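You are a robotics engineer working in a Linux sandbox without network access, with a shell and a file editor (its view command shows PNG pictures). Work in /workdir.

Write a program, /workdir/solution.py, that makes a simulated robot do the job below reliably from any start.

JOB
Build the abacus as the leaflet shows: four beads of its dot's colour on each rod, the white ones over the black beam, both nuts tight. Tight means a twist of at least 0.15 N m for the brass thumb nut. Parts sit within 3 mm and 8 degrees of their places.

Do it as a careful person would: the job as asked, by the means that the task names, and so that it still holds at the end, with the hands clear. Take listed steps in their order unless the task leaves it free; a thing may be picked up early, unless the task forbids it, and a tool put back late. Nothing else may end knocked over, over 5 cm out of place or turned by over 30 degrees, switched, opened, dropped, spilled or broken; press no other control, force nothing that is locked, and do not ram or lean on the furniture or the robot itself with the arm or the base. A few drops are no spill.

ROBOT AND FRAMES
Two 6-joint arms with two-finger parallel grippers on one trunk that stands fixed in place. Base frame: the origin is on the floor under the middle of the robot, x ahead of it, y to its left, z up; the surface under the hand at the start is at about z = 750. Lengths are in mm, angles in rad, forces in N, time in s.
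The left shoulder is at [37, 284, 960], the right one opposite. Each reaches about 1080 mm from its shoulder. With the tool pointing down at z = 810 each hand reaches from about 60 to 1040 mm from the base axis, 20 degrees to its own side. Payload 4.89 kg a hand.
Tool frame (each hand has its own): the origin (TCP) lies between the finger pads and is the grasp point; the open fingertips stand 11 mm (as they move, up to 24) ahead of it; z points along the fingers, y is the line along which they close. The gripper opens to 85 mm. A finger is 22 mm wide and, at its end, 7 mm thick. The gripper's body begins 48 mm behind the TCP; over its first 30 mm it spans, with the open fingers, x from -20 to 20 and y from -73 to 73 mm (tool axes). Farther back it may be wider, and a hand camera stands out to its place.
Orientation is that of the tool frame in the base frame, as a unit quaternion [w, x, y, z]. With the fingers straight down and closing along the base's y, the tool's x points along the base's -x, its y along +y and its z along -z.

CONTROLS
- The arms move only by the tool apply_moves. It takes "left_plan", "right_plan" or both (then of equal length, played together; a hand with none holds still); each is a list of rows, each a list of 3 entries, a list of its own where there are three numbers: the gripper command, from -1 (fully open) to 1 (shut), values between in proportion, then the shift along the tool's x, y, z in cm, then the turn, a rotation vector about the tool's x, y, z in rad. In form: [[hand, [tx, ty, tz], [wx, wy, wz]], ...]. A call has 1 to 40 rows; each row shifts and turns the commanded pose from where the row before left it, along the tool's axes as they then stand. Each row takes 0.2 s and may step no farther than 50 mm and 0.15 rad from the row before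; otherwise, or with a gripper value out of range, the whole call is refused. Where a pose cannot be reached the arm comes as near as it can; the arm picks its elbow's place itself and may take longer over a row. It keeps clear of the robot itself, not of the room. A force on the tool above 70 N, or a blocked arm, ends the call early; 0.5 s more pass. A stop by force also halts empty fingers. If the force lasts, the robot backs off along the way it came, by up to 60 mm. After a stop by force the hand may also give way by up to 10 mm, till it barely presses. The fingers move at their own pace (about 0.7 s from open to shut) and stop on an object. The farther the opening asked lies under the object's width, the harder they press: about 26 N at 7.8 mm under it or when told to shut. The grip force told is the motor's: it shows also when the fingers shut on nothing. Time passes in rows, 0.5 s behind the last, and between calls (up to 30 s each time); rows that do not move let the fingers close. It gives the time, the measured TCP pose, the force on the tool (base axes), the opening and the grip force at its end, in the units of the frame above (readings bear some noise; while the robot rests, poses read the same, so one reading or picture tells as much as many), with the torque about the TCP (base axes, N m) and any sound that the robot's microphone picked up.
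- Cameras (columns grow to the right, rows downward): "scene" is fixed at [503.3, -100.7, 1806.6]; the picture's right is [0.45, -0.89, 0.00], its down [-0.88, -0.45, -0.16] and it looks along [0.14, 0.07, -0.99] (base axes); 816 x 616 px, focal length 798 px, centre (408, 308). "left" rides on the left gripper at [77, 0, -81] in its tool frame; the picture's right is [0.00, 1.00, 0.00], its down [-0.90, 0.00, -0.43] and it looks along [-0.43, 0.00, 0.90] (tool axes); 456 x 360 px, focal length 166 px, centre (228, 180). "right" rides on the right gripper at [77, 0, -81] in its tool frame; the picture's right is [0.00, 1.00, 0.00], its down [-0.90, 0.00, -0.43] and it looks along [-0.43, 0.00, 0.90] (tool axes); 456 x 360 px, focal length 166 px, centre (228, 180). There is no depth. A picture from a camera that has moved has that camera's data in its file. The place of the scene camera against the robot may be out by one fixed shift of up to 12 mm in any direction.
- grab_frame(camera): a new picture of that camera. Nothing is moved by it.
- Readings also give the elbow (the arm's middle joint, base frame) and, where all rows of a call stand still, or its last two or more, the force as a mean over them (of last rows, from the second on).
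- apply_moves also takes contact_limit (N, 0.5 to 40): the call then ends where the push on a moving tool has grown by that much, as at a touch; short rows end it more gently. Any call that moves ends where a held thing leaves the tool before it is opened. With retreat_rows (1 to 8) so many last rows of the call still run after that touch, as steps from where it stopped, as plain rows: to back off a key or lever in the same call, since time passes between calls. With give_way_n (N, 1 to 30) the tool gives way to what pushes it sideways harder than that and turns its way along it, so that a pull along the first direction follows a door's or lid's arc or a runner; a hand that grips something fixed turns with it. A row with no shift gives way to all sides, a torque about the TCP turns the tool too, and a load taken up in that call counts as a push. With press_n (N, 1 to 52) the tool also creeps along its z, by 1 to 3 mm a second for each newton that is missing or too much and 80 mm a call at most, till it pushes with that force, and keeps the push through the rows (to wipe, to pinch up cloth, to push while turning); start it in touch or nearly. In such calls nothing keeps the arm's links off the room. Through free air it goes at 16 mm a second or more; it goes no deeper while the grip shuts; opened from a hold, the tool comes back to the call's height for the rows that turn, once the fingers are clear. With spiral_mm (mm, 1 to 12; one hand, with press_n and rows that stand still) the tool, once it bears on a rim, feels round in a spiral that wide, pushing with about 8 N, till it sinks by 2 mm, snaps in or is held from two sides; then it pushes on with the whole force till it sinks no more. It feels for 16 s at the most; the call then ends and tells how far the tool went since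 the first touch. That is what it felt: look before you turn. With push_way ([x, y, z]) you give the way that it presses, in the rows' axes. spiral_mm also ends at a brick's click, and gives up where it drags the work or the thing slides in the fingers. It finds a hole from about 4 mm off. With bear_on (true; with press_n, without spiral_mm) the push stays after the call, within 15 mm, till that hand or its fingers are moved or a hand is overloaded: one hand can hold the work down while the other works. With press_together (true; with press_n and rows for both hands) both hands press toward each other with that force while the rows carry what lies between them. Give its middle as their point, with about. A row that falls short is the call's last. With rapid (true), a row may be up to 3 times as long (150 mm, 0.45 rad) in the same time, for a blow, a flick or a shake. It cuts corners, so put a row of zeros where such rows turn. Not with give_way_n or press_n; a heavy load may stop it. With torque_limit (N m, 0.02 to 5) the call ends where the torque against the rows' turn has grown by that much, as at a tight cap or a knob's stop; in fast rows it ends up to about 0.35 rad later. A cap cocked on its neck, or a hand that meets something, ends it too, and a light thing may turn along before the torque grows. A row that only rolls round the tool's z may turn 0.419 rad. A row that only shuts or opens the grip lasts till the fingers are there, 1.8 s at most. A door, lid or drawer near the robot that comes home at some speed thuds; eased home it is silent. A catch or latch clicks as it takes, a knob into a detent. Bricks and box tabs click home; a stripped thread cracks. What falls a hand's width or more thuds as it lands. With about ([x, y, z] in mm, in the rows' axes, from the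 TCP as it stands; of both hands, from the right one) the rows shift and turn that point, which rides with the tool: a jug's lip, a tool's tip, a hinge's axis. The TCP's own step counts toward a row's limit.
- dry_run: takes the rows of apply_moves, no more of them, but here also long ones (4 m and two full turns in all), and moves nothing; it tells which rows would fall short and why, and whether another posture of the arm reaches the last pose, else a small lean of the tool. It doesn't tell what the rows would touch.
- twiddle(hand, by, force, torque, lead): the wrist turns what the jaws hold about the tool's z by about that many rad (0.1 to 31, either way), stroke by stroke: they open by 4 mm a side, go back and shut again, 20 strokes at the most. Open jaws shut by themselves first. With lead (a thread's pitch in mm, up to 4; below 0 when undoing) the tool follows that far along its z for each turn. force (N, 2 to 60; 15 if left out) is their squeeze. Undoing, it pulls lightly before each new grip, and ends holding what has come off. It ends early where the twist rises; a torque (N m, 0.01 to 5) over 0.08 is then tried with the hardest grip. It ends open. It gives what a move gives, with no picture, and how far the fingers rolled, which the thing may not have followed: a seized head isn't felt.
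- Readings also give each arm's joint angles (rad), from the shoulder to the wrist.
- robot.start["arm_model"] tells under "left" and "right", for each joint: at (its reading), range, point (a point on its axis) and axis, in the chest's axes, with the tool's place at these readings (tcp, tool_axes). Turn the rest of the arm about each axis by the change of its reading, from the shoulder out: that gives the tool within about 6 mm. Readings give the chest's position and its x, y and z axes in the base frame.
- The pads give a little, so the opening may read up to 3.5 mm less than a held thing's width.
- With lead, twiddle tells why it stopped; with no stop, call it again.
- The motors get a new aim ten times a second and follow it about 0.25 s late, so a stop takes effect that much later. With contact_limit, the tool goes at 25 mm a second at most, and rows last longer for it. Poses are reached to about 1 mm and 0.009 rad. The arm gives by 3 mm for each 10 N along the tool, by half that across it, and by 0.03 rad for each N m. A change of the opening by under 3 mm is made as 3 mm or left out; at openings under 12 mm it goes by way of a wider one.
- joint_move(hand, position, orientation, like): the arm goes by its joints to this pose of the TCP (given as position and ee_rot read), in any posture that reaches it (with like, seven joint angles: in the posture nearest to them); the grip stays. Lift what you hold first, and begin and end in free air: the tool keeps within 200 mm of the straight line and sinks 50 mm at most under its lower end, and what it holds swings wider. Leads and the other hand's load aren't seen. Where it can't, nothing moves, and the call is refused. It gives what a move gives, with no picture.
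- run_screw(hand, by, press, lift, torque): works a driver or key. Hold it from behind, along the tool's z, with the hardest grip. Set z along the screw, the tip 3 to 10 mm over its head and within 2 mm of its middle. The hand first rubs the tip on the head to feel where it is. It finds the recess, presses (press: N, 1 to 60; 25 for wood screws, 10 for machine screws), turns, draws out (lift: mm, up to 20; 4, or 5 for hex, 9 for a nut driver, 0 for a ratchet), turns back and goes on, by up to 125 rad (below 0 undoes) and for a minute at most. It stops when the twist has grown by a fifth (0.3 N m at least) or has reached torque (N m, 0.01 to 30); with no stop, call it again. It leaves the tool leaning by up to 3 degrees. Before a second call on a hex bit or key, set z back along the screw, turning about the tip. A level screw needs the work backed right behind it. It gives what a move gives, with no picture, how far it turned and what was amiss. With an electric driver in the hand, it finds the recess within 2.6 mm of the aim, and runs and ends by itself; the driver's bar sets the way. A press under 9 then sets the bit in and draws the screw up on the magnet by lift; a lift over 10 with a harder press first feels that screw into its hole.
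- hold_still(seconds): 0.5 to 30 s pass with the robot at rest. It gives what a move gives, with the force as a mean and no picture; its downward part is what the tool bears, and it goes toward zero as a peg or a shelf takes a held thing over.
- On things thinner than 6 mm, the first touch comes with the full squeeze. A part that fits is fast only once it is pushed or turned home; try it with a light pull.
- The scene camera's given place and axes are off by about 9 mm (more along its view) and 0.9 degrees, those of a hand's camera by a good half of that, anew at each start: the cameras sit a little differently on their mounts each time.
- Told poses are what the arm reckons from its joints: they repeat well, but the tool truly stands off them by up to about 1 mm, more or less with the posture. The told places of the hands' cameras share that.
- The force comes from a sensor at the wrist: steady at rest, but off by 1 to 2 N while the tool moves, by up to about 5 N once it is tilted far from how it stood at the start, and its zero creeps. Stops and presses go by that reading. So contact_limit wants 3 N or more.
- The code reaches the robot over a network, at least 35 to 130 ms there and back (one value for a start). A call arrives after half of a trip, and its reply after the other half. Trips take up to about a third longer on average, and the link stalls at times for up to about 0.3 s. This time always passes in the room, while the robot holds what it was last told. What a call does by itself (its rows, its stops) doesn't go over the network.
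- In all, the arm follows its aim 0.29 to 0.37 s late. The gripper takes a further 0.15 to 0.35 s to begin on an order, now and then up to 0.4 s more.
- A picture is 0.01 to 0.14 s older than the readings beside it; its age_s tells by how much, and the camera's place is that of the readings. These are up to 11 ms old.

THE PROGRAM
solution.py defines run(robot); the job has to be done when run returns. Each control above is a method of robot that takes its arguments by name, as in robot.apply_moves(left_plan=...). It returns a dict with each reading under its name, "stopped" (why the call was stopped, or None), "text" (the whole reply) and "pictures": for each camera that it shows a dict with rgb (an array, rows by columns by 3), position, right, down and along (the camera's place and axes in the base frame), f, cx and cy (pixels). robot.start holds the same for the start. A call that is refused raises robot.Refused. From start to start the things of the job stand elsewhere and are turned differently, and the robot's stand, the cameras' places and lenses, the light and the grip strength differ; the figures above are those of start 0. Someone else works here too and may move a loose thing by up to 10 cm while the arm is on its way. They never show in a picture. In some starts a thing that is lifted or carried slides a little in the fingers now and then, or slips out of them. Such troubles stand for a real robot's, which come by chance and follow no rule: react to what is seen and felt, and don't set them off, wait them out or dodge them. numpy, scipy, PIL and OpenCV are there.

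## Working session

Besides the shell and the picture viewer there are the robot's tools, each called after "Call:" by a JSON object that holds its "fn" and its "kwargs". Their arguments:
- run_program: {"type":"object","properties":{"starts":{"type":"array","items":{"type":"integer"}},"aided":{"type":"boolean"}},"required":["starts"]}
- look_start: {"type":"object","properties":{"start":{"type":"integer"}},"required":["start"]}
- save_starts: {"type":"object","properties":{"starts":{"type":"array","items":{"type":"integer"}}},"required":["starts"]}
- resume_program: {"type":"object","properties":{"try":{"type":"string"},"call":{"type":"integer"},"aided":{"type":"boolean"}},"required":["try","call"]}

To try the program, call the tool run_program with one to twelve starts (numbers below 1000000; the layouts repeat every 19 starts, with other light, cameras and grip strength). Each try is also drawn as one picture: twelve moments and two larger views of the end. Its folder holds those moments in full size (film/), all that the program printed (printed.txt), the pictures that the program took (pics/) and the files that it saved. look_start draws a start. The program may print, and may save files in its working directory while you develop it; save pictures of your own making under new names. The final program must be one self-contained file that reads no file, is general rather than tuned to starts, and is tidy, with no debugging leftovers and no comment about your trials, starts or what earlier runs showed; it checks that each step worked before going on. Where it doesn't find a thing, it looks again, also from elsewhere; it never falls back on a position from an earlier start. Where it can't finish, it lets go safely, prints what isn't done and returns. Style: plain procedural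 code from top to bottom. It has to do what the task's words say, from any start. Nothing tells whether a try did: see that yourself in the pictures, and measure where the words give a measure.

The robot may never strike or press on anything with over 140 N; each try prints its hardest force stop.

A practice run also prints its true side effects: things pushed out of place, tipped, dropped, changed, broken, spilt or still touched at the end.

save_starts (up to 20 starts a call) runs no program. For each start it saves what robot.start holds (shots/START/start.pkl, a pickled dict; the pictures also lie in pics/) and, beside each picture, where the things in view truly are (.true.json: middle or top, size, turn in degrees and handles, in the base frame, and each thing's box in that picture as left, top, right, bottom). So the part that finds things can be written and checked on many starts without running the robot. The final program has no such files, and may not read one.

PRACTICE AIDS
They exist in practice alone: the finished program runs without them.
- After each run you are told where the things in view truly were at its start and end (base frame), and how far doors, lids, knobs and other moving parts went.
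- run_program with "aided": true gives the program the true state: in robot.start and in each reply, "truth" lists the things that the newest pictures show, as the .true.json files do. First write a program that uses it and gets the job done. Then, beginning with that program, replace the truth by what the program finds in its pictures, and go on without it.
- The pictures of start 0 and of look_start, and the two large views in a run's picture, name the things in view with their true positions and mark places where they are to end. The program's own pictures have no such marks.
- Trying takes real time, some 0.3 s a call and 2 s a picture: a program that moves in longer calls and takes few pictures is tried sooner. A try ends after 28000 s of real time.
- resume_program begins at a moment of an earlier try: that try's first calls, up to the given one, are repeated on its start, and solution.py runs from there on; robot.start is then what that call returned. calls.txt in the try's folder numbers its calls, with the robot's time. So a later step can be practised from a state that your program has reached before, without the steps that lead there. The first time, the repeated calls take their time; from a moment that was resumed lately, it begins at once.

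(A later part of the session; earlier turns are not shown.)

```bash
cd /workdir; cat > lib0.py <<'EOF'
import numpy as np, pickle, time
from scipy.spatial.transform import Rotation as Rot
S={}
def qR(q): return Rot.from_quat([q[1],q[2],q[3],q[0]]).as_matrix()
def Rz(a): return Rot.from_rotvec([0,0,a]).as_matrix()
def Ry(a): return Rot.from_rotvec([0,a,0]).as_matrix()
def Rx(a): return Rot.from_rotvec([a,0,0]).as_matrix()
DOWN=np.diag([-1.,1,-1])
def init(robot):
    S['robot']=robot; S['last']=robot.start; S['grip']={'left':-1,'right':-1}; S['log']=[]
def pose(h):
    r=S['last']; return np.array(r[h+'_position'],float), qR(r[h+'_ee_rot'])
def rows(p0,R0,p1,R1,g,step=45,ang=0.14):
    rv=Rot.from_matrix(R0.T@R1).as_rotvec()
    n=int(max(1,np.ceil(np.linalg.norm(p1-p0)/step),np.ceil(np.linalg.norm(rv)/ang)))
    out=[];R=R0
    for i in range(n):
        out.append([g,list(R.T@(p1-p0)/n/10),list(rv/n)]); R=R@Rot.from_rotvec(rv/n).as_matrix()
    return out
def go(h,p,R=None,g=None,step=45,**kw):
    p0,R0=pose(h)
    if R is None: R=R0
    if g is not None: S['grip'][h]=g
    rs=rows(p0,R0,np.array(p,float),R,S['grip'][h],step)
    for i in range(0,len(rs),40):
        t=time.time()
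        r=S['robot'].apply_moves(**{h+'_plan':rs[i:i+40]},**kw); S['last']=r
    p1,R1=pose(h)
    print('go',h,np.round(p,1),'err',np.round(p1-p,2),np.round(Rot.from_matrix(R.T@R1).as_rotvec(),4),'stop',r['stopped'],'t',r['time'],'F',r[h+'_wrist_force'],'gap',r[h+'_finger_gap'],'pics',list(r.get('pictures',{})))
    return r
def shot(c,tag=''):
    r=S['robot'].grab_frame(camera=c)
    d=dict(r['pictures'][c]); d['tag']=tag; d['cam']=c
    d['read']={k:v for k,v in S['last'].items() if k not in('pictures','arm_model')}
    d['truth']=r.get('truth')
    S['log'].append(d)
    return r
def save():
    pickle.dump(S['log'],open('log.pkl','wb'))
EOF
cat > body.py <<'EOF'
def run(robot):
    init(robot)
    print([k for k in robot.start])
    r=go('left',[500,450,1050],DOWN)
    print(r['text'])
    r=go('right',[500,-450,1050],DOWN)
    r=shot('scene'); print(r['text']); print([k for k in r])
    # leaflet
    go('right',[880,-60,1010],Ry(-0.35)@DOWN); shot('right','leaf')
    go('right',[720,-10,950],DOWN); shot('right','base')
    go('right',[750,-10,920],DOWN); shot('right','base2')
    go('right',[720,-10,950],DOWN)
    go('right',[680,-10,860],Ry(-0.7)@DOWN); shot('right','base3')
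    go('right',[680,-60,860],Ry(-0.7)@DOWN); shot('right','base4')
    go('right',[680,-60,950],DOWN)
    go('right',[720,-290,950],DOWN)
    go('right',[720,-290,830],DOWN); shot('right','beam')
    go('right',[630,-200,810],DOWN); shot('right','nut')
    go('right',[556,-37,850],DOWN)
    go('right',[556,-37,790],DOWN); shot('right','bead')
    go('right',[556,-37,900],DOWN)
    save()
EOF
cat lib0.py body.py > solution.py
```

```text
(no output)
```

Call:
{"fn": "run_program", "kwargs": {"starts": [0], "aided": true}}

```text
start 0: the program ran to its end; ended at 29 s after 24 calls; force stops 0; side effects: none; picture: runs/002_start0/film.png
truly, at the start (base frame, mm): red abacus bead middle [715.0, 230.0, 767.0], turned 116.0 degrees; yellow abacus bead middle [853.0, -26.0, 767.0], turned 165.0 degrees; blue abacus bead middle [706.0, 309.0, 758.0], turned -115.0 degrees; red abacus bead middle [650.0, 23.0, 767.0], turned 180.0 degrees; yellow abacus bead middle [616.0, 168.0, 767.0], turned 163.0 degrees; blue abacus bead middle [677.0, -50.0, 767.0], turned 0.0 degrees; red abacus bead middle [577.0, 299.0, 758.0], turned 48.0 degrees; yellow abacus bead middle [710.0, 152.0, 767.0], turned -90.0 degrees; blue abacus bead middle [677.0, -123.0, 767.0], turned -105.0 degrees; red abacus bead middle [582.0, 97.0, 767.0], turned -113.0 degrees; yellow abacus bead middle [564.0, -226.0, 767.0], turned 34.0 degrees; blue abacus bead middle [556.0, -37.0, 767.0], turned -155.0 degrees; white abacus bead middle [622.0, -63.0, 767.0], turned -170.0 degrees; white abacus bead middle [755.0, 138.0, 767.0], turned 81.0 degrees; white abacus bead middle [789.0, 84.0, 767.0], turned -32.0 degrees; black abacus beam middle [720.0, -255.0, 772.0],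 turned 0.0 degrees
truly, at the end (base frame, mm): red abacus bead middle [715.0, 230.0, 767.0], turned 116.0 degrees; yellow abacus bead middle [853.0, -26.0, 767.0], turned 165.0 degrees; blue abacus bead middle [706.0, 309.0, 758.0], turned -115.0 degrees; red abacus bead middle [650.0, 23.0, 767.0], turned 180.0 degrees; yellow abacus bead middle [616.0, 168.0, 767.0], turned 163.0 degrees; blue abacus bead middle [677.0, -50.0, 767.0], turned 0.0 degrees; red abacus bead middle [577.0, 299.0, 758.0], turned 48.0 degrees; yellow abacus bead middle [710.0, 152.0, 767.0], turned -90.0 degrees; blue abacus bead middle [677.0, -123.0, 767.0], turned -105.0 degrees; red abacus bead middle [582.0, 97.0, 767.0], turned -113.0 degrees; yellow abacus bead middle [564.0, -226.0, 767.0], turned 34.0 degrees; blue abacus bead middle [556.0, -37.0, 767.0], turned -155.0 degrees; white abacus bead middle [622.0, -63.0, 767.0], turned -170.0 degrees; white abacus bead middle [755.0, 138.0, 767.0], turned 81.0 degrees; white abacus bead middle [789.0, 84.0, 767.0], turned -32.0 degrees; black abacus beam middle [720.0, -255.0, 772.0], turned 0.0 degrees
50.2, 1050.6]
left_ee_rot: [0.001, 0.0, 1.0, 0.0]
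left_wrist_force: [0.5, -0.6, 0.2]
left_wrist_torque: [0.11, 0.05, 0.01]
left_finger_gap: 85.2
left_finger_force: 0.1
left_joint angles: [-0.379, -0.148, 0.0, 1.944, 1.799, 1.569, -0.379]
left_elbow: [4.0, 389.9, 1380.0]
right_position: [617.3, -240.8, 1098.4]
right_ee_rot: [0.0, 0.0, 1.0, 0.0]
right_wrist_force: [-0.1, -0.3, -0.4]
right_wrist_torque: [0.05, -0.01, 0.01]
right_finger_gap: 85.2
right_finger_force: 0.0
right_joint angles: [0.079, 0.188, 0.0, 1.478, 1.667, 1.571, 0.08]
right_elbow: [139.0, -407.0, 1378.0]
left joints allow a turn about the tool's z of: [2.618, -3.316]
chest position: [-0.0, 0.0, 960.0]
chest axes: [[1.0, 0.0001, 0.0], [-0.0001, 1.0, 0.0], [0.0, 0.0, 1.0]]
go right [ 500 -450 1050] err [ 0.1 -1.  -0.5] [-0.004 -0.004  0.002] stop None t 4.2 F [-0.1, 0.1, -0.5] gap 85.2 pics []
taken
['stopped', 'text', 'taken', 'truth', 'pictures']
go right [ 880  -60 1010] err [ 0.2  0.2 -2.9] [ 0.0036  0.0082 -0.0027] stop None t 8.5 F [-0.7, 0.3, -0.2] gap 85.2 pics []
go right [720 -10 950] err [-0.5  0.2 -0.3] [ 0.    -0.004  0.   ] stop None t 10.4 F [0.2, -0.9, 0.0] gap 85.2 pics []
go right [750 -10 920] err [-0.3  0.4  0.1] [-0.002 -0.002  0.   ] stop None t 12.3 F [0.0, -1.1, -0.5] gap 85.2 pics []
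go right [720 -10 950] err [ 0.2 -0.5 -0.8] [0.002 0.004 0.002] stop None t 13.4 F [0.1, -0.3, -0.1] gap 85.2 pics []
go right [680 -10 860] err [0.7 0.1 0.2] [-0.0026 -0.0023 -0.0012] stop None t 16.2 F [-0.1, 0.8, 1.2] gap 85.2 pics []
go right [680 -60 860] err [0.  0.7 0.9] [-0.0044 -0.0023 -0.0005] stop None t 17.4 F [0.4, 1.8, 1.0] gap 85.2 pics []
go right [680 -60 950] err [-0.4 -0.1 -1.1] [0.004 0.004 0.002] stop None t 19.5 F [-0.3, -0.6, -0.4] gap 85.2 pics []
go right [ 720 -290  950] err [ 0.4 -0.3  0.1] [-0.002  0.     0.002] stop None t 21.7 F [-0.6, 0.0, -0.5] gap 85.2 pics []
go right [ 720 -290  830] err [-0.1 -0.1  0. ] [0.006 0.    0.002] stop None t 23.0 F [0.0, -0.6, 0.5] gap 85.2 pics []
go right [ 630 -200  810] err [-0.9  0.1  1.1] [-0.002  0.002  0.002] stop None t 24.5 F [0.1, -1.2, -0.6] gap 85.2 pics []
go right [556 -37 850] err [-0.5  0.4  0.1] [ 0.     0.002 -0.006] stop None t 26.4 F [-0.2, -1.1, -0.5] gap 85.2 pics []
go right [556 -37 790] err [ 0.4 -0.7 -1. ] [-0.004 -0.002  0.002] stop None t 27.6 F [-0.2, -0.8, 0.3] gap 85.2 pics []
go right [556 -37 900] err [-0.1  0.2  1.3] [ 0.006 -0.004  0.002] stop None t 29.0 F [-0.3, -0.8, -0.6] gap 85.2 pics []
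```

```bash
cd /workdir; ls -R runs/002_start0; head -30 runs/002_start0/printed.txt; cat runs/002_start0/calls.txt | head; python3 -c "
from PIL import Image
import glob
fs=sorted(glob.glob('runs/002_start0/pics/*right.png'));print(fs)
"
```

```text
runs/002_start0:
calls.txt
film
film.png
log.pkl
pics
printed.txt
solution.py

runs/002_start0/film:
00_0s.png
01_4s.png
02_4s.png
03_10s.png
04_10s.png
05_16s.png
06_16s.png
07_22s.png
08_22s.png
09_28s.png
10_28s.png
11_29s.png

runs/002_start0/pics:
000_left.json
000_left.png
000_right.json
000_right.png
000_scene.json
000_scene.png
003_scene.json
003_scene.png
005_right.json
005_right.png
008_right.json
008_right.png
010_right.json
010_right.png
014_right.json
014_right.png
016_right.json
016_right.png
021_right.json
021_right.png
023_right.json
023_right.png
027_right.json
027_right.png
['stopped', 'text', 'time', 'left_position', 'left_ee_rot', 'left_wrist_force', 'left_wrist_torque', 'left_finger_gap', 'left_finger_force', 'left_joint angles', 'left_elbow', 'right_position', 'right_ee_rot', 'right_wrist_force', 'right_wrist_torque', 'right_finger_gap', 'right_finger_force', 'right_joint angles', 'right_elbow', 'chest position', 'chest axes', 'truth', 'pictures', 'arm_model']
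go left [ 500  450 1050] err [-0.4  0.2  0.6] [ 0.    -0.002  0.   ] stop None t 2.2 F [0.5, -0.6, 0.2] gap 85.2 pics []
time: 2.2
left_position: [499.6, 450.2, 1050.6]
left_ee_rot: [0.001, 0.0, 1.0, 0.0]
left_wrist_force: [0.5, -0.6, 0.2]
left_wrist_torque: [0.11, 0.05, 0.01]
left_finger_gap: 85.2
left_finger_force: 0.1
left_joint angles: [-0.379, -0.148, 0.0, 1.944, 1.799, 1.569, -0.379]
left_elbow: [4.0, 389.9, 1380.0]
right_position: [617.3, -240.8, 1098.4]
right_ee_rot: [0.0, 0.0, 1.0, 0.0]
right_wrist_force: [-0.1, -0.3, -0.4]
right_wrist_torque: [0.05, -0.01, 0.01]
right_finger_gap: 85.2
right_finger_force: 0.0
right_joint angles: [0.079, 0.188, 0.0, 1.478, 1.667, 1.571, 0.08]
right_elbow: [139.0, -407.0, 1378.0]
left joints allow a turn about the tool's z of: [2.618, -3.316]
chest position: [-0.0, 0.0, 960.0]
chest axes: [[1.0, 0.0001, 0.0], [-0.0001, 1.0, 0.0], [0.0, 0.0, 1.0]]
go right [ 500 -450 1050] err [ 0.1 -1.  -0.5] [-0.004 -0.004  0.002] stop None t 4.2 F [-0.1, 0.1, -0.5] gap 85.2 pics []
taken
['stopped', 'text', 'taken', 'truth', 'pictures']
go right [ 880  -60 1010] err [ 0.2  0.2 -2.9] [ 0.0036  0.0082 -0.0027] stop None t 8.5 F [-0.7, 0.3, -0.2] gap 85.2 pics []
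go right [720 -10 950] err [-0.5  0.2 -0.3] [ 0.    -0.004  0.   ] stop None t 10.4 F [0.2, -0.9, 0.0] gap 85.2 pics []
go right [750 -10 920] err [-0.3  0.4  0.1] [-0.002 -0.002  0.   ] stop None t 12.3 F [0.0, -1.1, -0.5] gap 85.2 pics []
go right [720 -10 950] err [ 0.2 -0.5 -0.8] [0.002 0.004 0.002] stop None t 13.4 F [0.1, -0.3, -0.1] gap 85.2 pics []
go right [680 -10 860] err [0.7 0.1 0.2] [-0.0026 -0.0023 -0.0012] stop None t 16.2 F [-0.1, 0.8, 1.2] gap 85.2 pics []
1 2.2 s apply_moves
2 4.2 s apply_moves
3 4.3 s grab_frame
4 8.5 s apply_moves
5 8.7 s grab_frame
6 10.4 s apply_moves
7 10.5 s grab_frame
8 12.3 s apply_moves
9 12.4 s grab_frame
10 13.4 s apply_moves
['runs/002_start0/pics/000_right.png', 'runs/002_start0/pics/005_right.png', 'runs/002_start0/pics/008_right.png', 'runs/002_start0/pics/010_right.png', 'runs/002_start0/pics/014_right.png', 'runs/002_start0/pics/016_right.png', 'runs/002_start0/pics/021_right.png', 'runs/002_start0/pics/023_right.png', 'runs/002_start0/pics/027_right.png']
```

```bash
cd /workdir; cat > mont.py <<'EOF'
import sys
from PIL import Image
def mont(fs,out,cols=2,scale=2,crop=None):
    ims=[Image.open(f).convert('RGB') if isinstance(f,str) else Image.fromarray(f) for f in fs]
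    if crop: ims=[i.crop(crop) for i in ims]
    ims=[i.resize((int(i.width*scale),int(i.height*scale)),Image.LANCZOS) for i in ims]
    w=max(i.width for i in ims);h=max(i.height for i in ims)
    W=Image.new('RGB',(w*cols,h*((len(ims)+cols-1)//cols)))
    for k,i in enumerate(ims): W.paste(i,((k%cols)*w,(k//cols)*h))
    W.save(out)
if __name__=='__main__':
    mont(sys.argv[4:],sys.argv[1],int(sys.argv[2]),float(sys.argv[3]))
EOF
P=runs/002_start0/pics; python3 mont.py tmp/a.png 2 2 $P/005_right.png $P/008_right.png $P/014_right.png $P/016_right.png;  python3 mont.py tmp/b.png 2 2 $P/010_right.png $P/021_right.png $P/023_right.png $P/027_right.png
```

```text
(no output)
```

View /workdir/tmp/a.png

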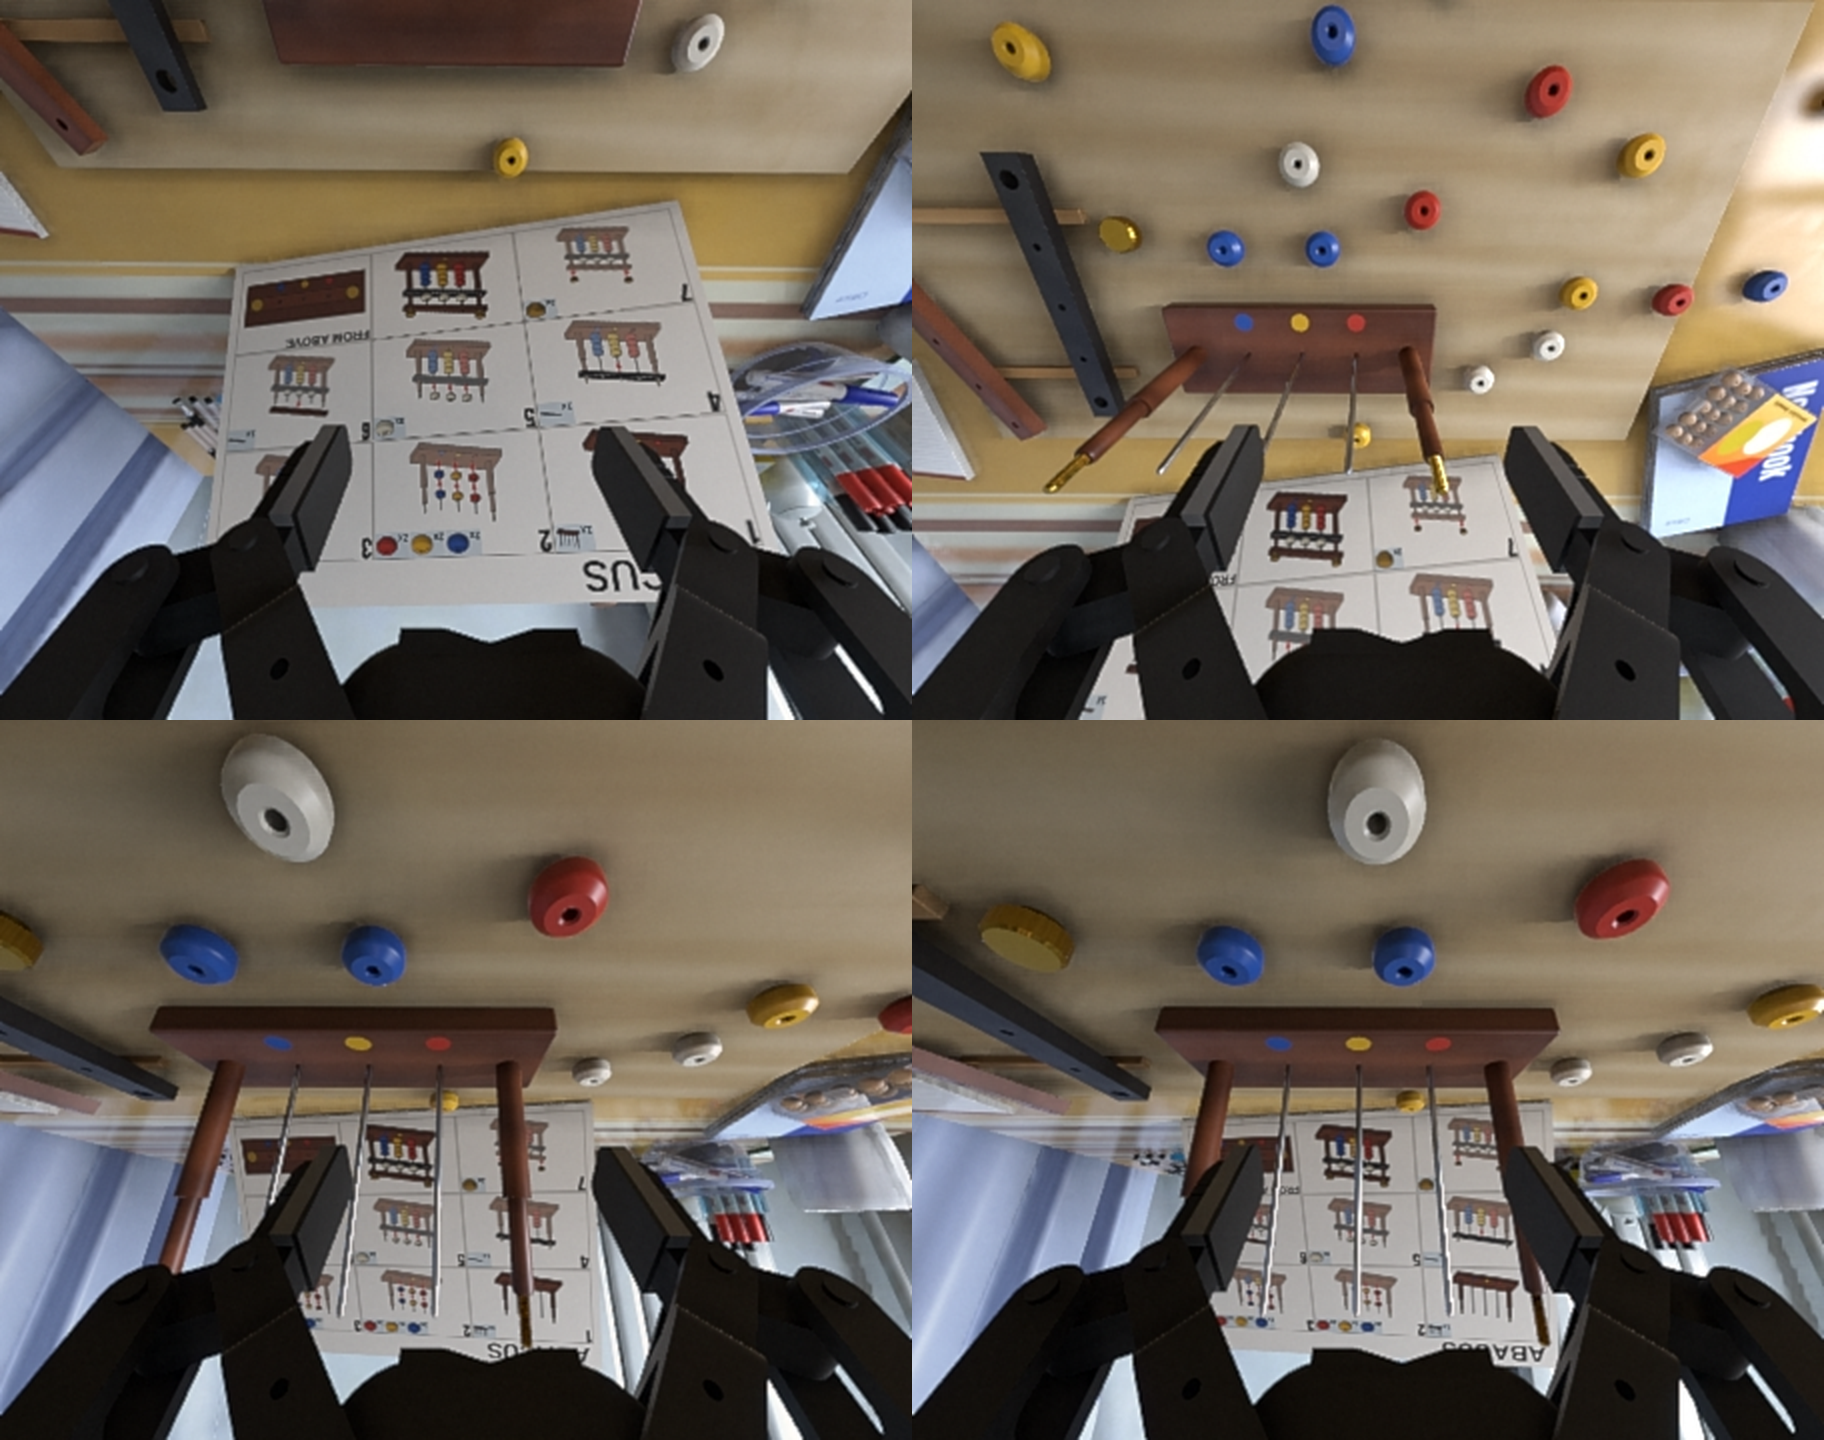

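View /workdir/tmp/b.png

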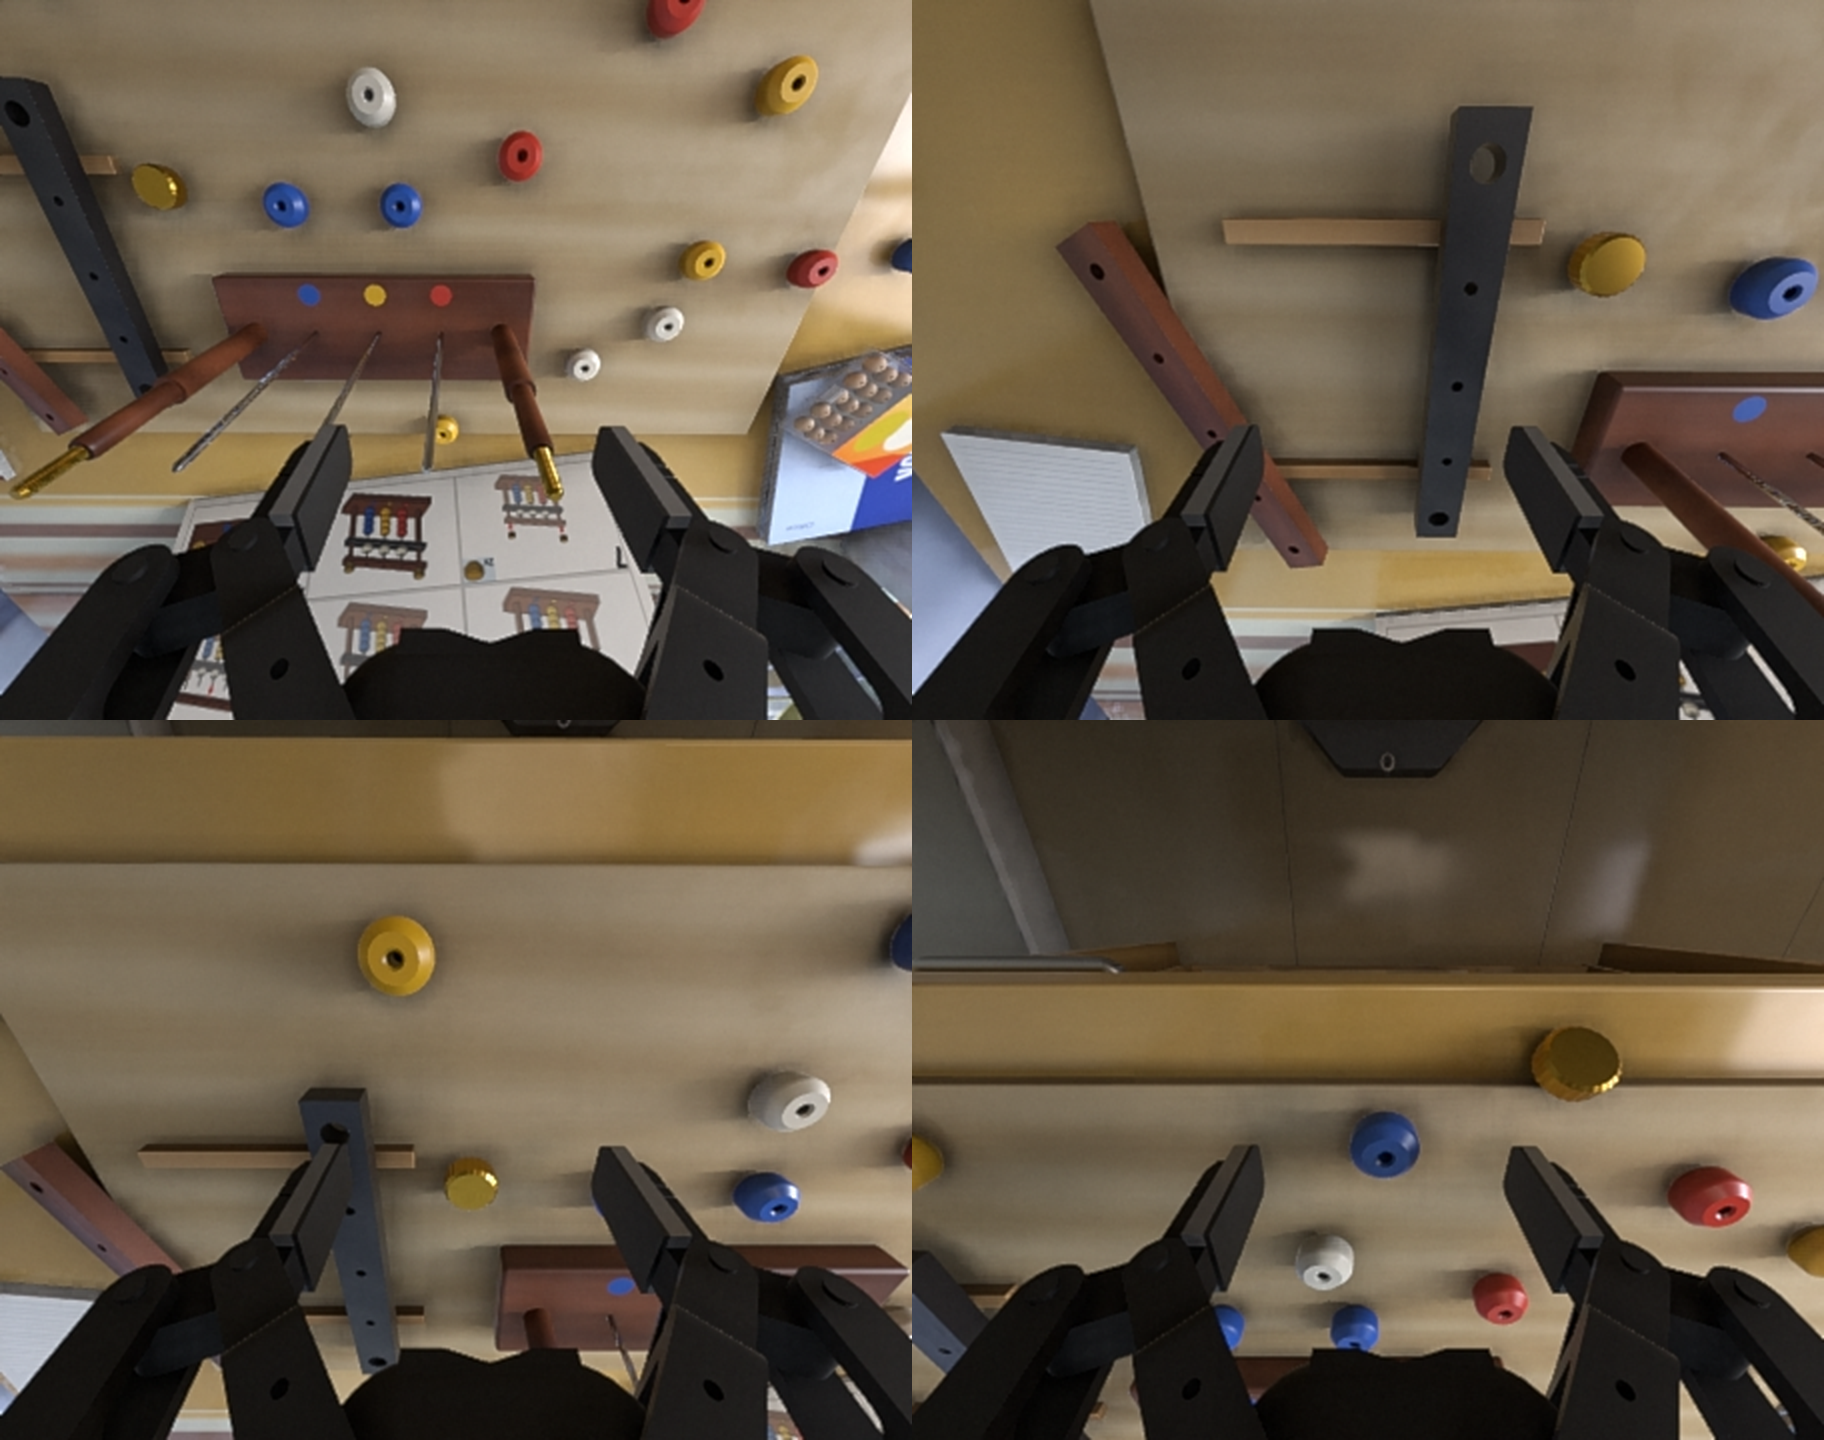

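```bash
cd /workdir; cat > body.py <<'EOF'
def look(h,tgt,dist,yaw,tilt,roll=0,tag=''):
    # camera axis through tgt
    R=Rz(yaw)@Ry(-tilt)@Rx(roll)@DOWN
    cam=np.array(tgt)-dist*(R@np.array([-0.43,0,0.903]))
    p=cam-R@np.array([77,0,-81])
    go(h,p,R); shot(h,tag)
def run(robot):
    init(robot); t0=time.time()
    go('left',[500,450,1050],DOWN)
    go('right',[700,-60,1000],DOWN)
    def rep(r,t):
        S['last']=r; print(t,r['time'],r['right_position'],r['right_ee_rot'],r['right_wrist_force'],r['right_wrist_torque'],r['right_joint angles'])
    for i in range(3): rep(robot.hold_still(seconds=0.5),'hold')
    for i in range(3): rep(robot.apply_moves(right_plan=[[-1,[0,0,0],[0,0,0]]]),'zero')
    for i in range(6): rep(robot.apply_moves(right_plan=[[-1,[0.03,0.03,0.03],[0,0,0]]]),'+.3')
    for i in range(6): rep(robot.apply_moves(right_plan=[[-1,[-0.03,-0.03,-0.03],[0,0,0]]]),'-.3')
    for i in range(3):
        rep(robot.apply_moves(right_plan=[[-1,[3,3,3],[0,0,0]]]),'+30');rep(robot.hold_still(seconds=0.5),'hold')
        rep(robot.apply_moves(right_plan=[[-1,[-3,-3,-3],[0,0,0]]][:1]),'-30') ;rep(robot.hold_still(seconds=0.5),'hold')
    print('wall',time.time()-t0)
    B=[770,-60,790]
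    for yaw,tilt,roll,d in [(0,0,0,290),(0.7,0,0,290),(1.4,0,0,290),(-0.7,0,0,290),(-1.4,0,0,290),(0,-0.4,0,290),(0,0.4,0,270),(0,0,0.4,290),(0,0,-0.4,290),(0.5,0.6,0,230),(-0.5,0.6,0,230),(0,0.9,0,220),(0,0.3,0,290)]:
        look('right',B,d,yaw,tilt,roll,'base')
    go('right',[700,-250,1000],DOWN)
    for yaw,tilt,d in [(0,0,220),(1.4,0,200),(-1.4,0,200),(0,-0.4,200),(0,0.3,220)]:
        look('right',[720,-300,770],d,yaw,tilt,0,'bars')
    print('wall',time.time()-t0)
    go('right',[500,-30,950],DOWN)
    R=Ry(-1.3)@DOWN
    go('right',[500,-30,950],R)
    for c in [(470,10,800),(470,10,780),(480,-20,790)]:
        go('right',np.array(c)-R@np.array([77,0,-81]),R); shot('right','side')
    go('right',[500,-30,950],R)
    save()
EOF
sed -i 's/\[-1,\[3,3,3\]/[-1,[2,2,2]/; s/\[-1,\[-3,-3,-3\]/[-1,[-2,-2,-2]/' body.py
cat lib0.py body.py > solution.py
```

```text
(no output)
```

Call:
{"fn": "run_program", "kwargs": {"starts": [0], "aided": true}}

```text
start 0: the program ran to its end; ended at 91 s after 78 calls; force stops 0; side effects: none; picture: runs/003_start0/film.png
truly, at the start (base frame, mm): red abacus bead middle [715.0, 230.0, 767.0], turned 116.0 degrees; yellow abacus bead middle [853.0, -26.0, 767.0], turned 165.0 degrees; blue abacus bead middle [706.0, 309.0, 758.0], turned -115.0 degrees; red abacus bead middle [650.0, 23.0, 767.0], turned 180.0 degrees; yellow abacus bead middle [616.0, 168.0, 767.0], turned 163.0 degrees; blue abacus bead middle [677.0, -50.0, 767.0], turned 0.0 degrees; red abacus bead middle [577.0, 299.0, 758.0], turned 48.0 degrees; yellow abacus bead middle [710.0, 152.0, 767.0], turned -90.0 degrees; blue abacus bead middle [677.0, -123.0, 767.0], turned -105.0 degrees; red abacus bead middle [582.0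, 97.0, 767.0], turned -113.0 degrees; yellow abacus bead middle [564.0, -226.0, 767.0], turned 34.0 degrees; blue abacus bead middle [556.0, -37.0, 767.0], turned -155.0 degrees; white abacus bead middle [622.0, -63.0, 767.0], turned -170.0 degrees; white abacus bead middle [755.0, 138.0, 767.0], turned 81.0 degrees; white abacus bead middle [789.0, 84.0, 767.0], turned -32.0 degrees; black abacus beam middle [720.0, -255.0, 772.0], turned 0.0 degrees
truly, at the end (base frame, mm): red abacus bead middle [715.0, 230.0, 767.0], turned 116.0 degrees; yellow abacus bead middle [853.0, -26.0, 767.0], turned 165.0 degrees; blue abacus bead middle [706.0, 309.0, 758.0], turned -115.0 degrees; red abacus bead middle [650.0, 23.0, 767.0], turned 180.0 degrees; yellow abacus bead middle [616.0, 168.0, 767.0], turned 163.0 degrees; blue abacus bead middle [677.0, -50.0, 767.0], turned 0.0 degrees; red abacus bead middle [577.0, 299.0, 758.0], turned 48.0 degrees; yellow abacus bead middle [710.0, 152.0, 767.0], turned -90.0 degrees; blue abacus bead middle [677.0, -123.0, 767.0], turned -105.0 degrees; red abacus bead middle [582.0, 97.0, 767.0], turned -113.0 degrees; yellow abacus bead middle [564.0, -226.0, 767.0], turned 34.0 degrees; blue abacus bead middle [556.0, -37.0, 767.0], turned -155.0 degrees; white abacus bead middle [622.0, -63.0, 767.0], turned -170.0 degrees; white abacus bead middle [755.0, 138.0, 767.0], turned 81.0 degrees; white abacus bead middle [789.0, 84.0, 767.0], turned -32.0 degrees; black abacus beam middle [720.0, -255.0, 772.0], turned 0.0 degrees
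ight [670.6 -60.  924.7] err [-0.59  0.    0.67] [-0.0016  0.0013  0.0024] stop None t 49.2 F [-0.2, 0.7, 0.0] gap 85.2 pics []
go right [ 722.3 -130.4  956.6] err [-0.5   0.13 -0.79] [-0.0046 -0.0016 -0.0024] stop None t 51.1 F [0.7, -1.4, -1.3] gap 85.2 pics []
go right [722.3  10.4 956.6] err [ 1.2  -1.23  0.31] [0.0007 0.0063 0.0008] stop None t 54.0 F [-2.0, 0.8, 0.7] gap 85.2 pics []
go right [ 691.4 -103.   882.2] err [-0.46  0.26 -0.4 ] [-0.001   0.0005 -0.0034] stop None t 56.3 F [1.1, 0.5, 0.6] gap 85.2 pics []
go right [691.4 -17.  882.2] err [ 0.54 -0.36  0.3 ] [ 0.0037 -0.0041  0.0025] stop None t 58.9 F [-0.7, 1.3, 0.9] gap 85.2 pics []
go right [666.9 -60.  849.4] err [ 0.01  1.   -0.15] [ 0.0018  0.0022 -0.0009] stop None t 61.6 F [0.5, 1.5, 1.6] gap 85.2 pics []
go right [671.  -60.  948.7] err [-0.58 -0.1   0.  ] [-0.0037 -0.0073  0.0026] stop None t 63.5 F [0.0, 0.1, -0.5] gap 85.2 pics []
go right [ 700 -250 1000] err [ 1.4 -0.4 -0.1] [-0.004  0.006 -0.004] stop None t 65.6 F [-0.8, -0.4, -0.4] gap 85.2 pics []
go right [ 702.4 -300.   887.7] err [ 0.    0.2  -0.06] [ 0.002 -0.002 -0.004] stop None t 67.0 F [0.0, -0.3, -0.2] gap 85.2 pics []
go right [ 718.5 -308.9  869.6] err [-0.57 -0.63 -0.4 ] [-0.0028  0.0002  0.0034] stop None t 69.9 F [-0.8, -0.9, 0.3] gap 85.2 pics []
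go right [ 718.5 -291.1  869.6] err [ 0.03 -0.27 -0.5 ] [0.0028 0.0002 0.0023] stop None t 74.8 F [0.1, -1.0, 0.0] gap 85.2 pics []
go right [ 750.5 -300.   865.2] err [0.3  0.6  0.56] [0.0016 0.0007 0.0024] stop None t 77.9 F [-0.9, -0.8, -0.8] gap 85.2 pics []
go right [ 668.4 -300.   877.2] err [ 0.38 -0.4  -0.5 ] [-0.002  -0.003   0.0003] stop None t 79.9 F [0.2, -0.6, 0.6] gap 85.2 pics []
wall 48.467867374420166
go right [500 -30 950] err [-0.4 -0.8 -0.3] [-0.002  0.     0.   ] stop None t 83.2 F [-0.5, -0.7, -0.5] gap 85.2 pics []
go right [500 -30 950] err [-1.1 -0.2  0.1] [-0.0024  0.0002 -0.0032] stop None t 86.2 F [-0.1, 1.9, 2.4] gap 85.2 pics []
go right [568.6  10.  852.5] err [-0.25  0.4  -0.43] [ 0.0036  0.0002 -0.0052] stop None t 87.5 F [-0.1, 1.7, 1.7] gap 85.2 pics []
go right [568.6  10.  832.5] err [ 0.75 -0.3   0.37] [-0.0048 -0.0026  0.0036] stop None t 88.6 F [0.5, 2.4, 2.8] gap 85.2 pics []
go right [578.6 -20.  842.5] err [-0.65  0.1  -0.53] [-0.0048  0.0002  0.0036] stop None t 89.7 F [-0.1, 3.0, 1.7] gap 85.2 pics []
go right [500 -30 950] err [ 0.3  0.8 -0.1] [ 0.0064  0.0002 -0.0048] stop None t 91.1 F [0.2, 2.5, 1.9] gap 85.2 pics []
```

```bash
cd /workdir; d=$(ls -d runs/* | tail -1); echo $d; head -36 $d/printed.txt
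```

```text
runs/003_start0
go left [ 500  450 1050] err [-0.4  0.2  0.6] [ 0.    -0.002  0.   ] stop None t 2.2 F [0.5, -0.6, 0.2] gap 85.2 pics []
go right [ 700  -60 1000] err [ 0.1  0.1 -0.6] [0.004 0.002 0.   ] stop None t 4.0 F [-0.4, -0.1, 0.2] gap 85.2 pics []
hold 5.1 [700.2, -60.3, 999.6] [0.0, 0.001, 1.0, 0.0] [-0.5, 0.1, -0.7] [-0.03, -0.07, 0.0] [0.328, 0.59, 0.0, 1.166, 1.756, 1.571, 0.328]
hold 6.3 [700.2, -60.3, 999.6] [0.0, 0.0, 1.0, 0.0] [-0.6, -0.3, -0.4] [0.04, -0.09, 0.0] [0.328, 0.59, 0.0, 1.166, 1.756, 1.571, 0.328]
hold 7.4 [700.2, -60.3, 999.6] [0.0, 0.0, 1.0, 0.0] [-0.8, -0.3, -0.2] [0.05, -0.11, 0.0] [0.328, 0.59, 0.0, 1.166, 1.756, 1.571, 0.328]
zero 8.3 [700.2, -60.3, 999.6] [0.0, 0.0, 1.0, 0.0] [-0.6, -0.1, -0.5] [0.02, -0.08, 0.0] [0.328, 0.59, 0.0, 1.166, 1.756, 1.571, 0.328]
zero 9.2 [700.2, -60.3, 999.6] [0.0, 0.0, 1.0, 0.0] [-0.9, -0.1, -0.3] [0.01, -0.13, -0.01] [0.328, 0.59, 0.0, 1.166, 1.756, 1.571, 0.328]
zero 10.2 [700.2, -60.3, 999.6] [0.0, 0.0, 1.0, 0.0] [-0.6, -0.3, -0.4] [0.03, -0.09, 0.0] [0.328, 0.59, 0.0, 1.166, 1.756, 1.571, 0.328]
+.3 11.2 [700.2, -60.3, 999.6] [0.0, 0.001, 1.0, 0.0] [-0.8, -0.4, -0.5] [0.05, -0.11, 0.0] [0.328, 0.59, 0.0, 1.166, 1.756, 1.571, 0.328]
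+.3 12.1 [699.4, -59.5, 999.7] [0.0, 0.001, 1.0, 0.0] [-0.4, -0.6, -0.2] [0.08, -0.04, 0.0] [0.33, 0.59, 0.0, 1.166, 1.756, 1.571, 0.33]
+.3 13.0 [699.7, -59.5, 998.6] [0.0, 0.001, 1.0, 0.0] [-0.3, -1.2, -0.4] [0.17, -0.04, 0.01] [0.33, 0.59, 0.0, 1.168, 1.758, 1.571, 0.33]
+.3 13.9 [699.7, -59.5, 998.6] [0.0, 0.001, 1.0, 0.0] [-0.3, -1.0, -0.4] [0.14, -0.03, 0.01] [0.33, 0.59, 0.0, 1.168, 1.758, 1.571, 0.33]
+.3 14.9 [698.3, -59.1, 998.7] [0.0, 0.001, 1.0, 0.0] [0.0, -0.5, 0.0] [0.07, 0.01, 0.0] [0.33, 0.586, 0.0, 1.171, 1.759, 1.571, 0.332]
+.3 15.8 [698.3, -59.2, 998.6] [0.0, 0.001, 1.0, 0.0] [-0.1, -0.7, 0.0] [0.1, -0.01, 0.0] [0.33, 0.588, 0.0, 1.171, 1.759, 1.571, 0.332]
-.3 16.7 [698.3, -59.2, 998.7] [0.0, 0.001, 1.0, 0.0] [0.3, -0.8, -0.3] [0.12, 0.05, 0.0] [0.33, 0.588, 0.0, 1.171, 1.759, 1.571, 0.332]
-.3 17.7 [698.3, -59.2, 998.6] [0.0, 0.001, 1.0, 0.0] [0.1, -0.5, -0.3] [0.08, 0.02, 0.0] [0.33, 0.588, 0.0, 1.171, 1.759, 1.571, 0.332]
-.3 18.6 [699.7, -59.7, 998.9] [0.0, 0.001, 1.0, 0.0] [-0.1, -0.5, 0.0] [0.06, -0.01, 0.0] [0.33, 0.59, 0.0, 1.166, 1.758, 1.571, 0.33]
-.3 19.5 [699.6, -59.6, 1000.0] [0.0, 0.001, 1.0, 0.0] [-0.1, -0.8, -0.1] [0.12, -0.01, 0.0] [0.33, 0.59, 0.0, 1.166, 1.756, 1.571, 0.33]
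-.3 20.5 [699.6, -59.6, 999.9] [0.0, 0.001, 1.0, 0.0] [-0.3, -0.5, 0.1] [0.08, -0.04, 0.0] [0.33, 0.59, 0.0, 1.164, 1.756, 1.571, 0.33]
-.3 21.4 [700.1, -60.5, 999.5] [0.0, 0.001, 1.0, 0.0] [-0.5, -0.3, 0.0] [0.04, -0.07, -0.01] [0.328, 0.59, 0.0, 1.166, 1.756, 1.571, 0.33]
+30 22.4 [679.7, -40.7, 979.8] [0.001, 0.001, 1.0, 0.0] [0.2, -0.2, 0.1] [0.04, 0.03, 0.01] [0.363, 0.581, 0.0, 1.23, 1.812, 1.571, 0.365]
hold 23.5 [679.7, -40.6, 979.7] [0.0, 0.001, 1.0, 0.0] [-0.4, -0.8, 0.2] [0.12, -0.06, 0.0] [0.363, 0.581, 0.0, 1.23, 1.812, 1.571, 0.365]
-30 24.4 [700.2, -60.4, 999.8] [0.0, 0.0, 1.0, 0.001] [0.2, -0.7, -0.7] [0.09, 0.02, 0.01] [0.328, 0.59, 0.0, 1.164, 1.754, 1.569, 0.328]
hold 25.5 [700.0, -60.1, 1000.0] [0.0, 0.001, 1.0, 0.0] [0.1, -0.4, -0.3] [0.05, 0.03, 0.0] [0.328, 0.59, 0.0, 1.164, 1.754, 1.571, 0.33]
+30 26.4 [679.7, -40.3, 980.3] [0.001, 0.001, 1.0, 0.0] [-0.6, -1.1, -0.2] [0.17, -0.06, 0.01] [0.365, 0.581, 0.0, 1.229, 1.812, 1.571, 0.365]
hold 27.6 [679.7, -40.2, 980.2] [0.0, 0.001, 1.0, 0.0] [0.1, -0.6, 0.1] [0.08, 0.01, 0.0] [0.365, 0.581, 0.0, 1.229, 1.812, 1.571, 0.365]
-30 28.5 [700.1, -60.4, 1000.2] [0.0, 0.0, 1.0, 0.001] [-0.3, -1.0, -0.8] [0.13, -0.04, 0.0] [0.328, 0.59, 0.0, 1.164, 1.754, 1.569, 0.328]
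hold 29.6 [700.1, -60.4, 1000.3] [0.0, 0.0, 1.0, 0.0] [-0.3, -0.5, -0.4] [0.07, -0.04, 0.0] [0.328, 0.59, 0.0, 1.164, 1.754, 1.571, 0.328]
+30 30.6 [679.9, -41.0, 980.7] [0.001, 0.001, 1.0, 0.0] [0.1, -0.7, -0.4] [0.11, 0.03, 0.0] [0.363, 0.581, 0.0, 1.229, 1.812, 1.571, 0.365]
hold 31.7 [679.7, -40.8, 980.5] [0.0, 0.001, 1.0, 0.0] [0.3, -0.8, -0.2] [0.11, 0.05, 0.0] [0.363, 0.581, 0.0, 1.229, 1.81, 1.571, 0.365]
-30 32.6 [700.1, -60.7, 1000.5] [0.0, 0.0, 1.0, 0.001] [-0.2, -0.4, -0.3] [0.06, -0.02, 0.0] [0.328, 0.59, 0.0, 1.164, 1.752, 1.569, 0.328]
hold 33.7 [700.0, -60.6, 1000.5] [0.0, 0.0, 1.0, 0.0] [-0.4, -0.9, 0.0] [0.13, -0.04, 0.0] [0.328, 0.588, 0.0, 1.164, 1.754, 1.571, 0.328]
wall 17.50518560409546
go right [722.3 -60.  970.9] err [-0.7   0.2  -0.47] [0.    0.    0.002] stop None t 34.7 F [-0.4, -0.6, 0.4] gap 85.2 pics []
go right [733.5 -90.7 970.9] err [ 0.68 -0.87 -0.37] [-0.0038 -0.0014 -0.0049] stop None t 36.8 F [-0.1, 0.3, -0.1] gap 85.2 pics []
go right [ 761.9 -107.   970.9] err [-0.39  0.31  0.73] [0.0002 0.0028 0.0034] stop None t 38.6 F [-1.1, 0.1, -0.3] gap 85.2 pics []
```

```bash
cd /workdir; P=runs/003_start0/pics; ls $P/*.png | tail -4; python3 - <<'EOF'
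import pickle
from mont import mont
L=pickle.load(open('runs/003_start0/log.pkl','rb'))
print([(i,d['tag']) for i,d in enumerate(L)])
mont([L[19]['rgb'][20:200,130:400],L[20]['rgb'][20:200,130:400]],'tmp/a.png',1,5)
mont([L[i]['rgb'] for i in (0,2,5,7,9,11,14,15,16)],'tmp/b.png',3,1.3)
EOF
```

```text
runs/003_start0/pics/083_right.png
runs/003_start0/pics/088_right.png
runs/003_start0/pics/090_right.png
runs/003_start0/pics/092_right.png
[(0, 'base'), (1, 'base'), (2, 'base'), (3, 'base'), (4, 'base'), (5, 'base'), (6, 'base'), (7, 'base'), (8, 'base'), (9, 'base'), (10, 'base'), (11, 'base'), (12, 'base'), (13, 'bars'), (14, 'bars'), (15, 'bars'), (16, 'bars'), (17, 'bars'), (18, 'side'), (19, 'side'), (20, 'side')]
```

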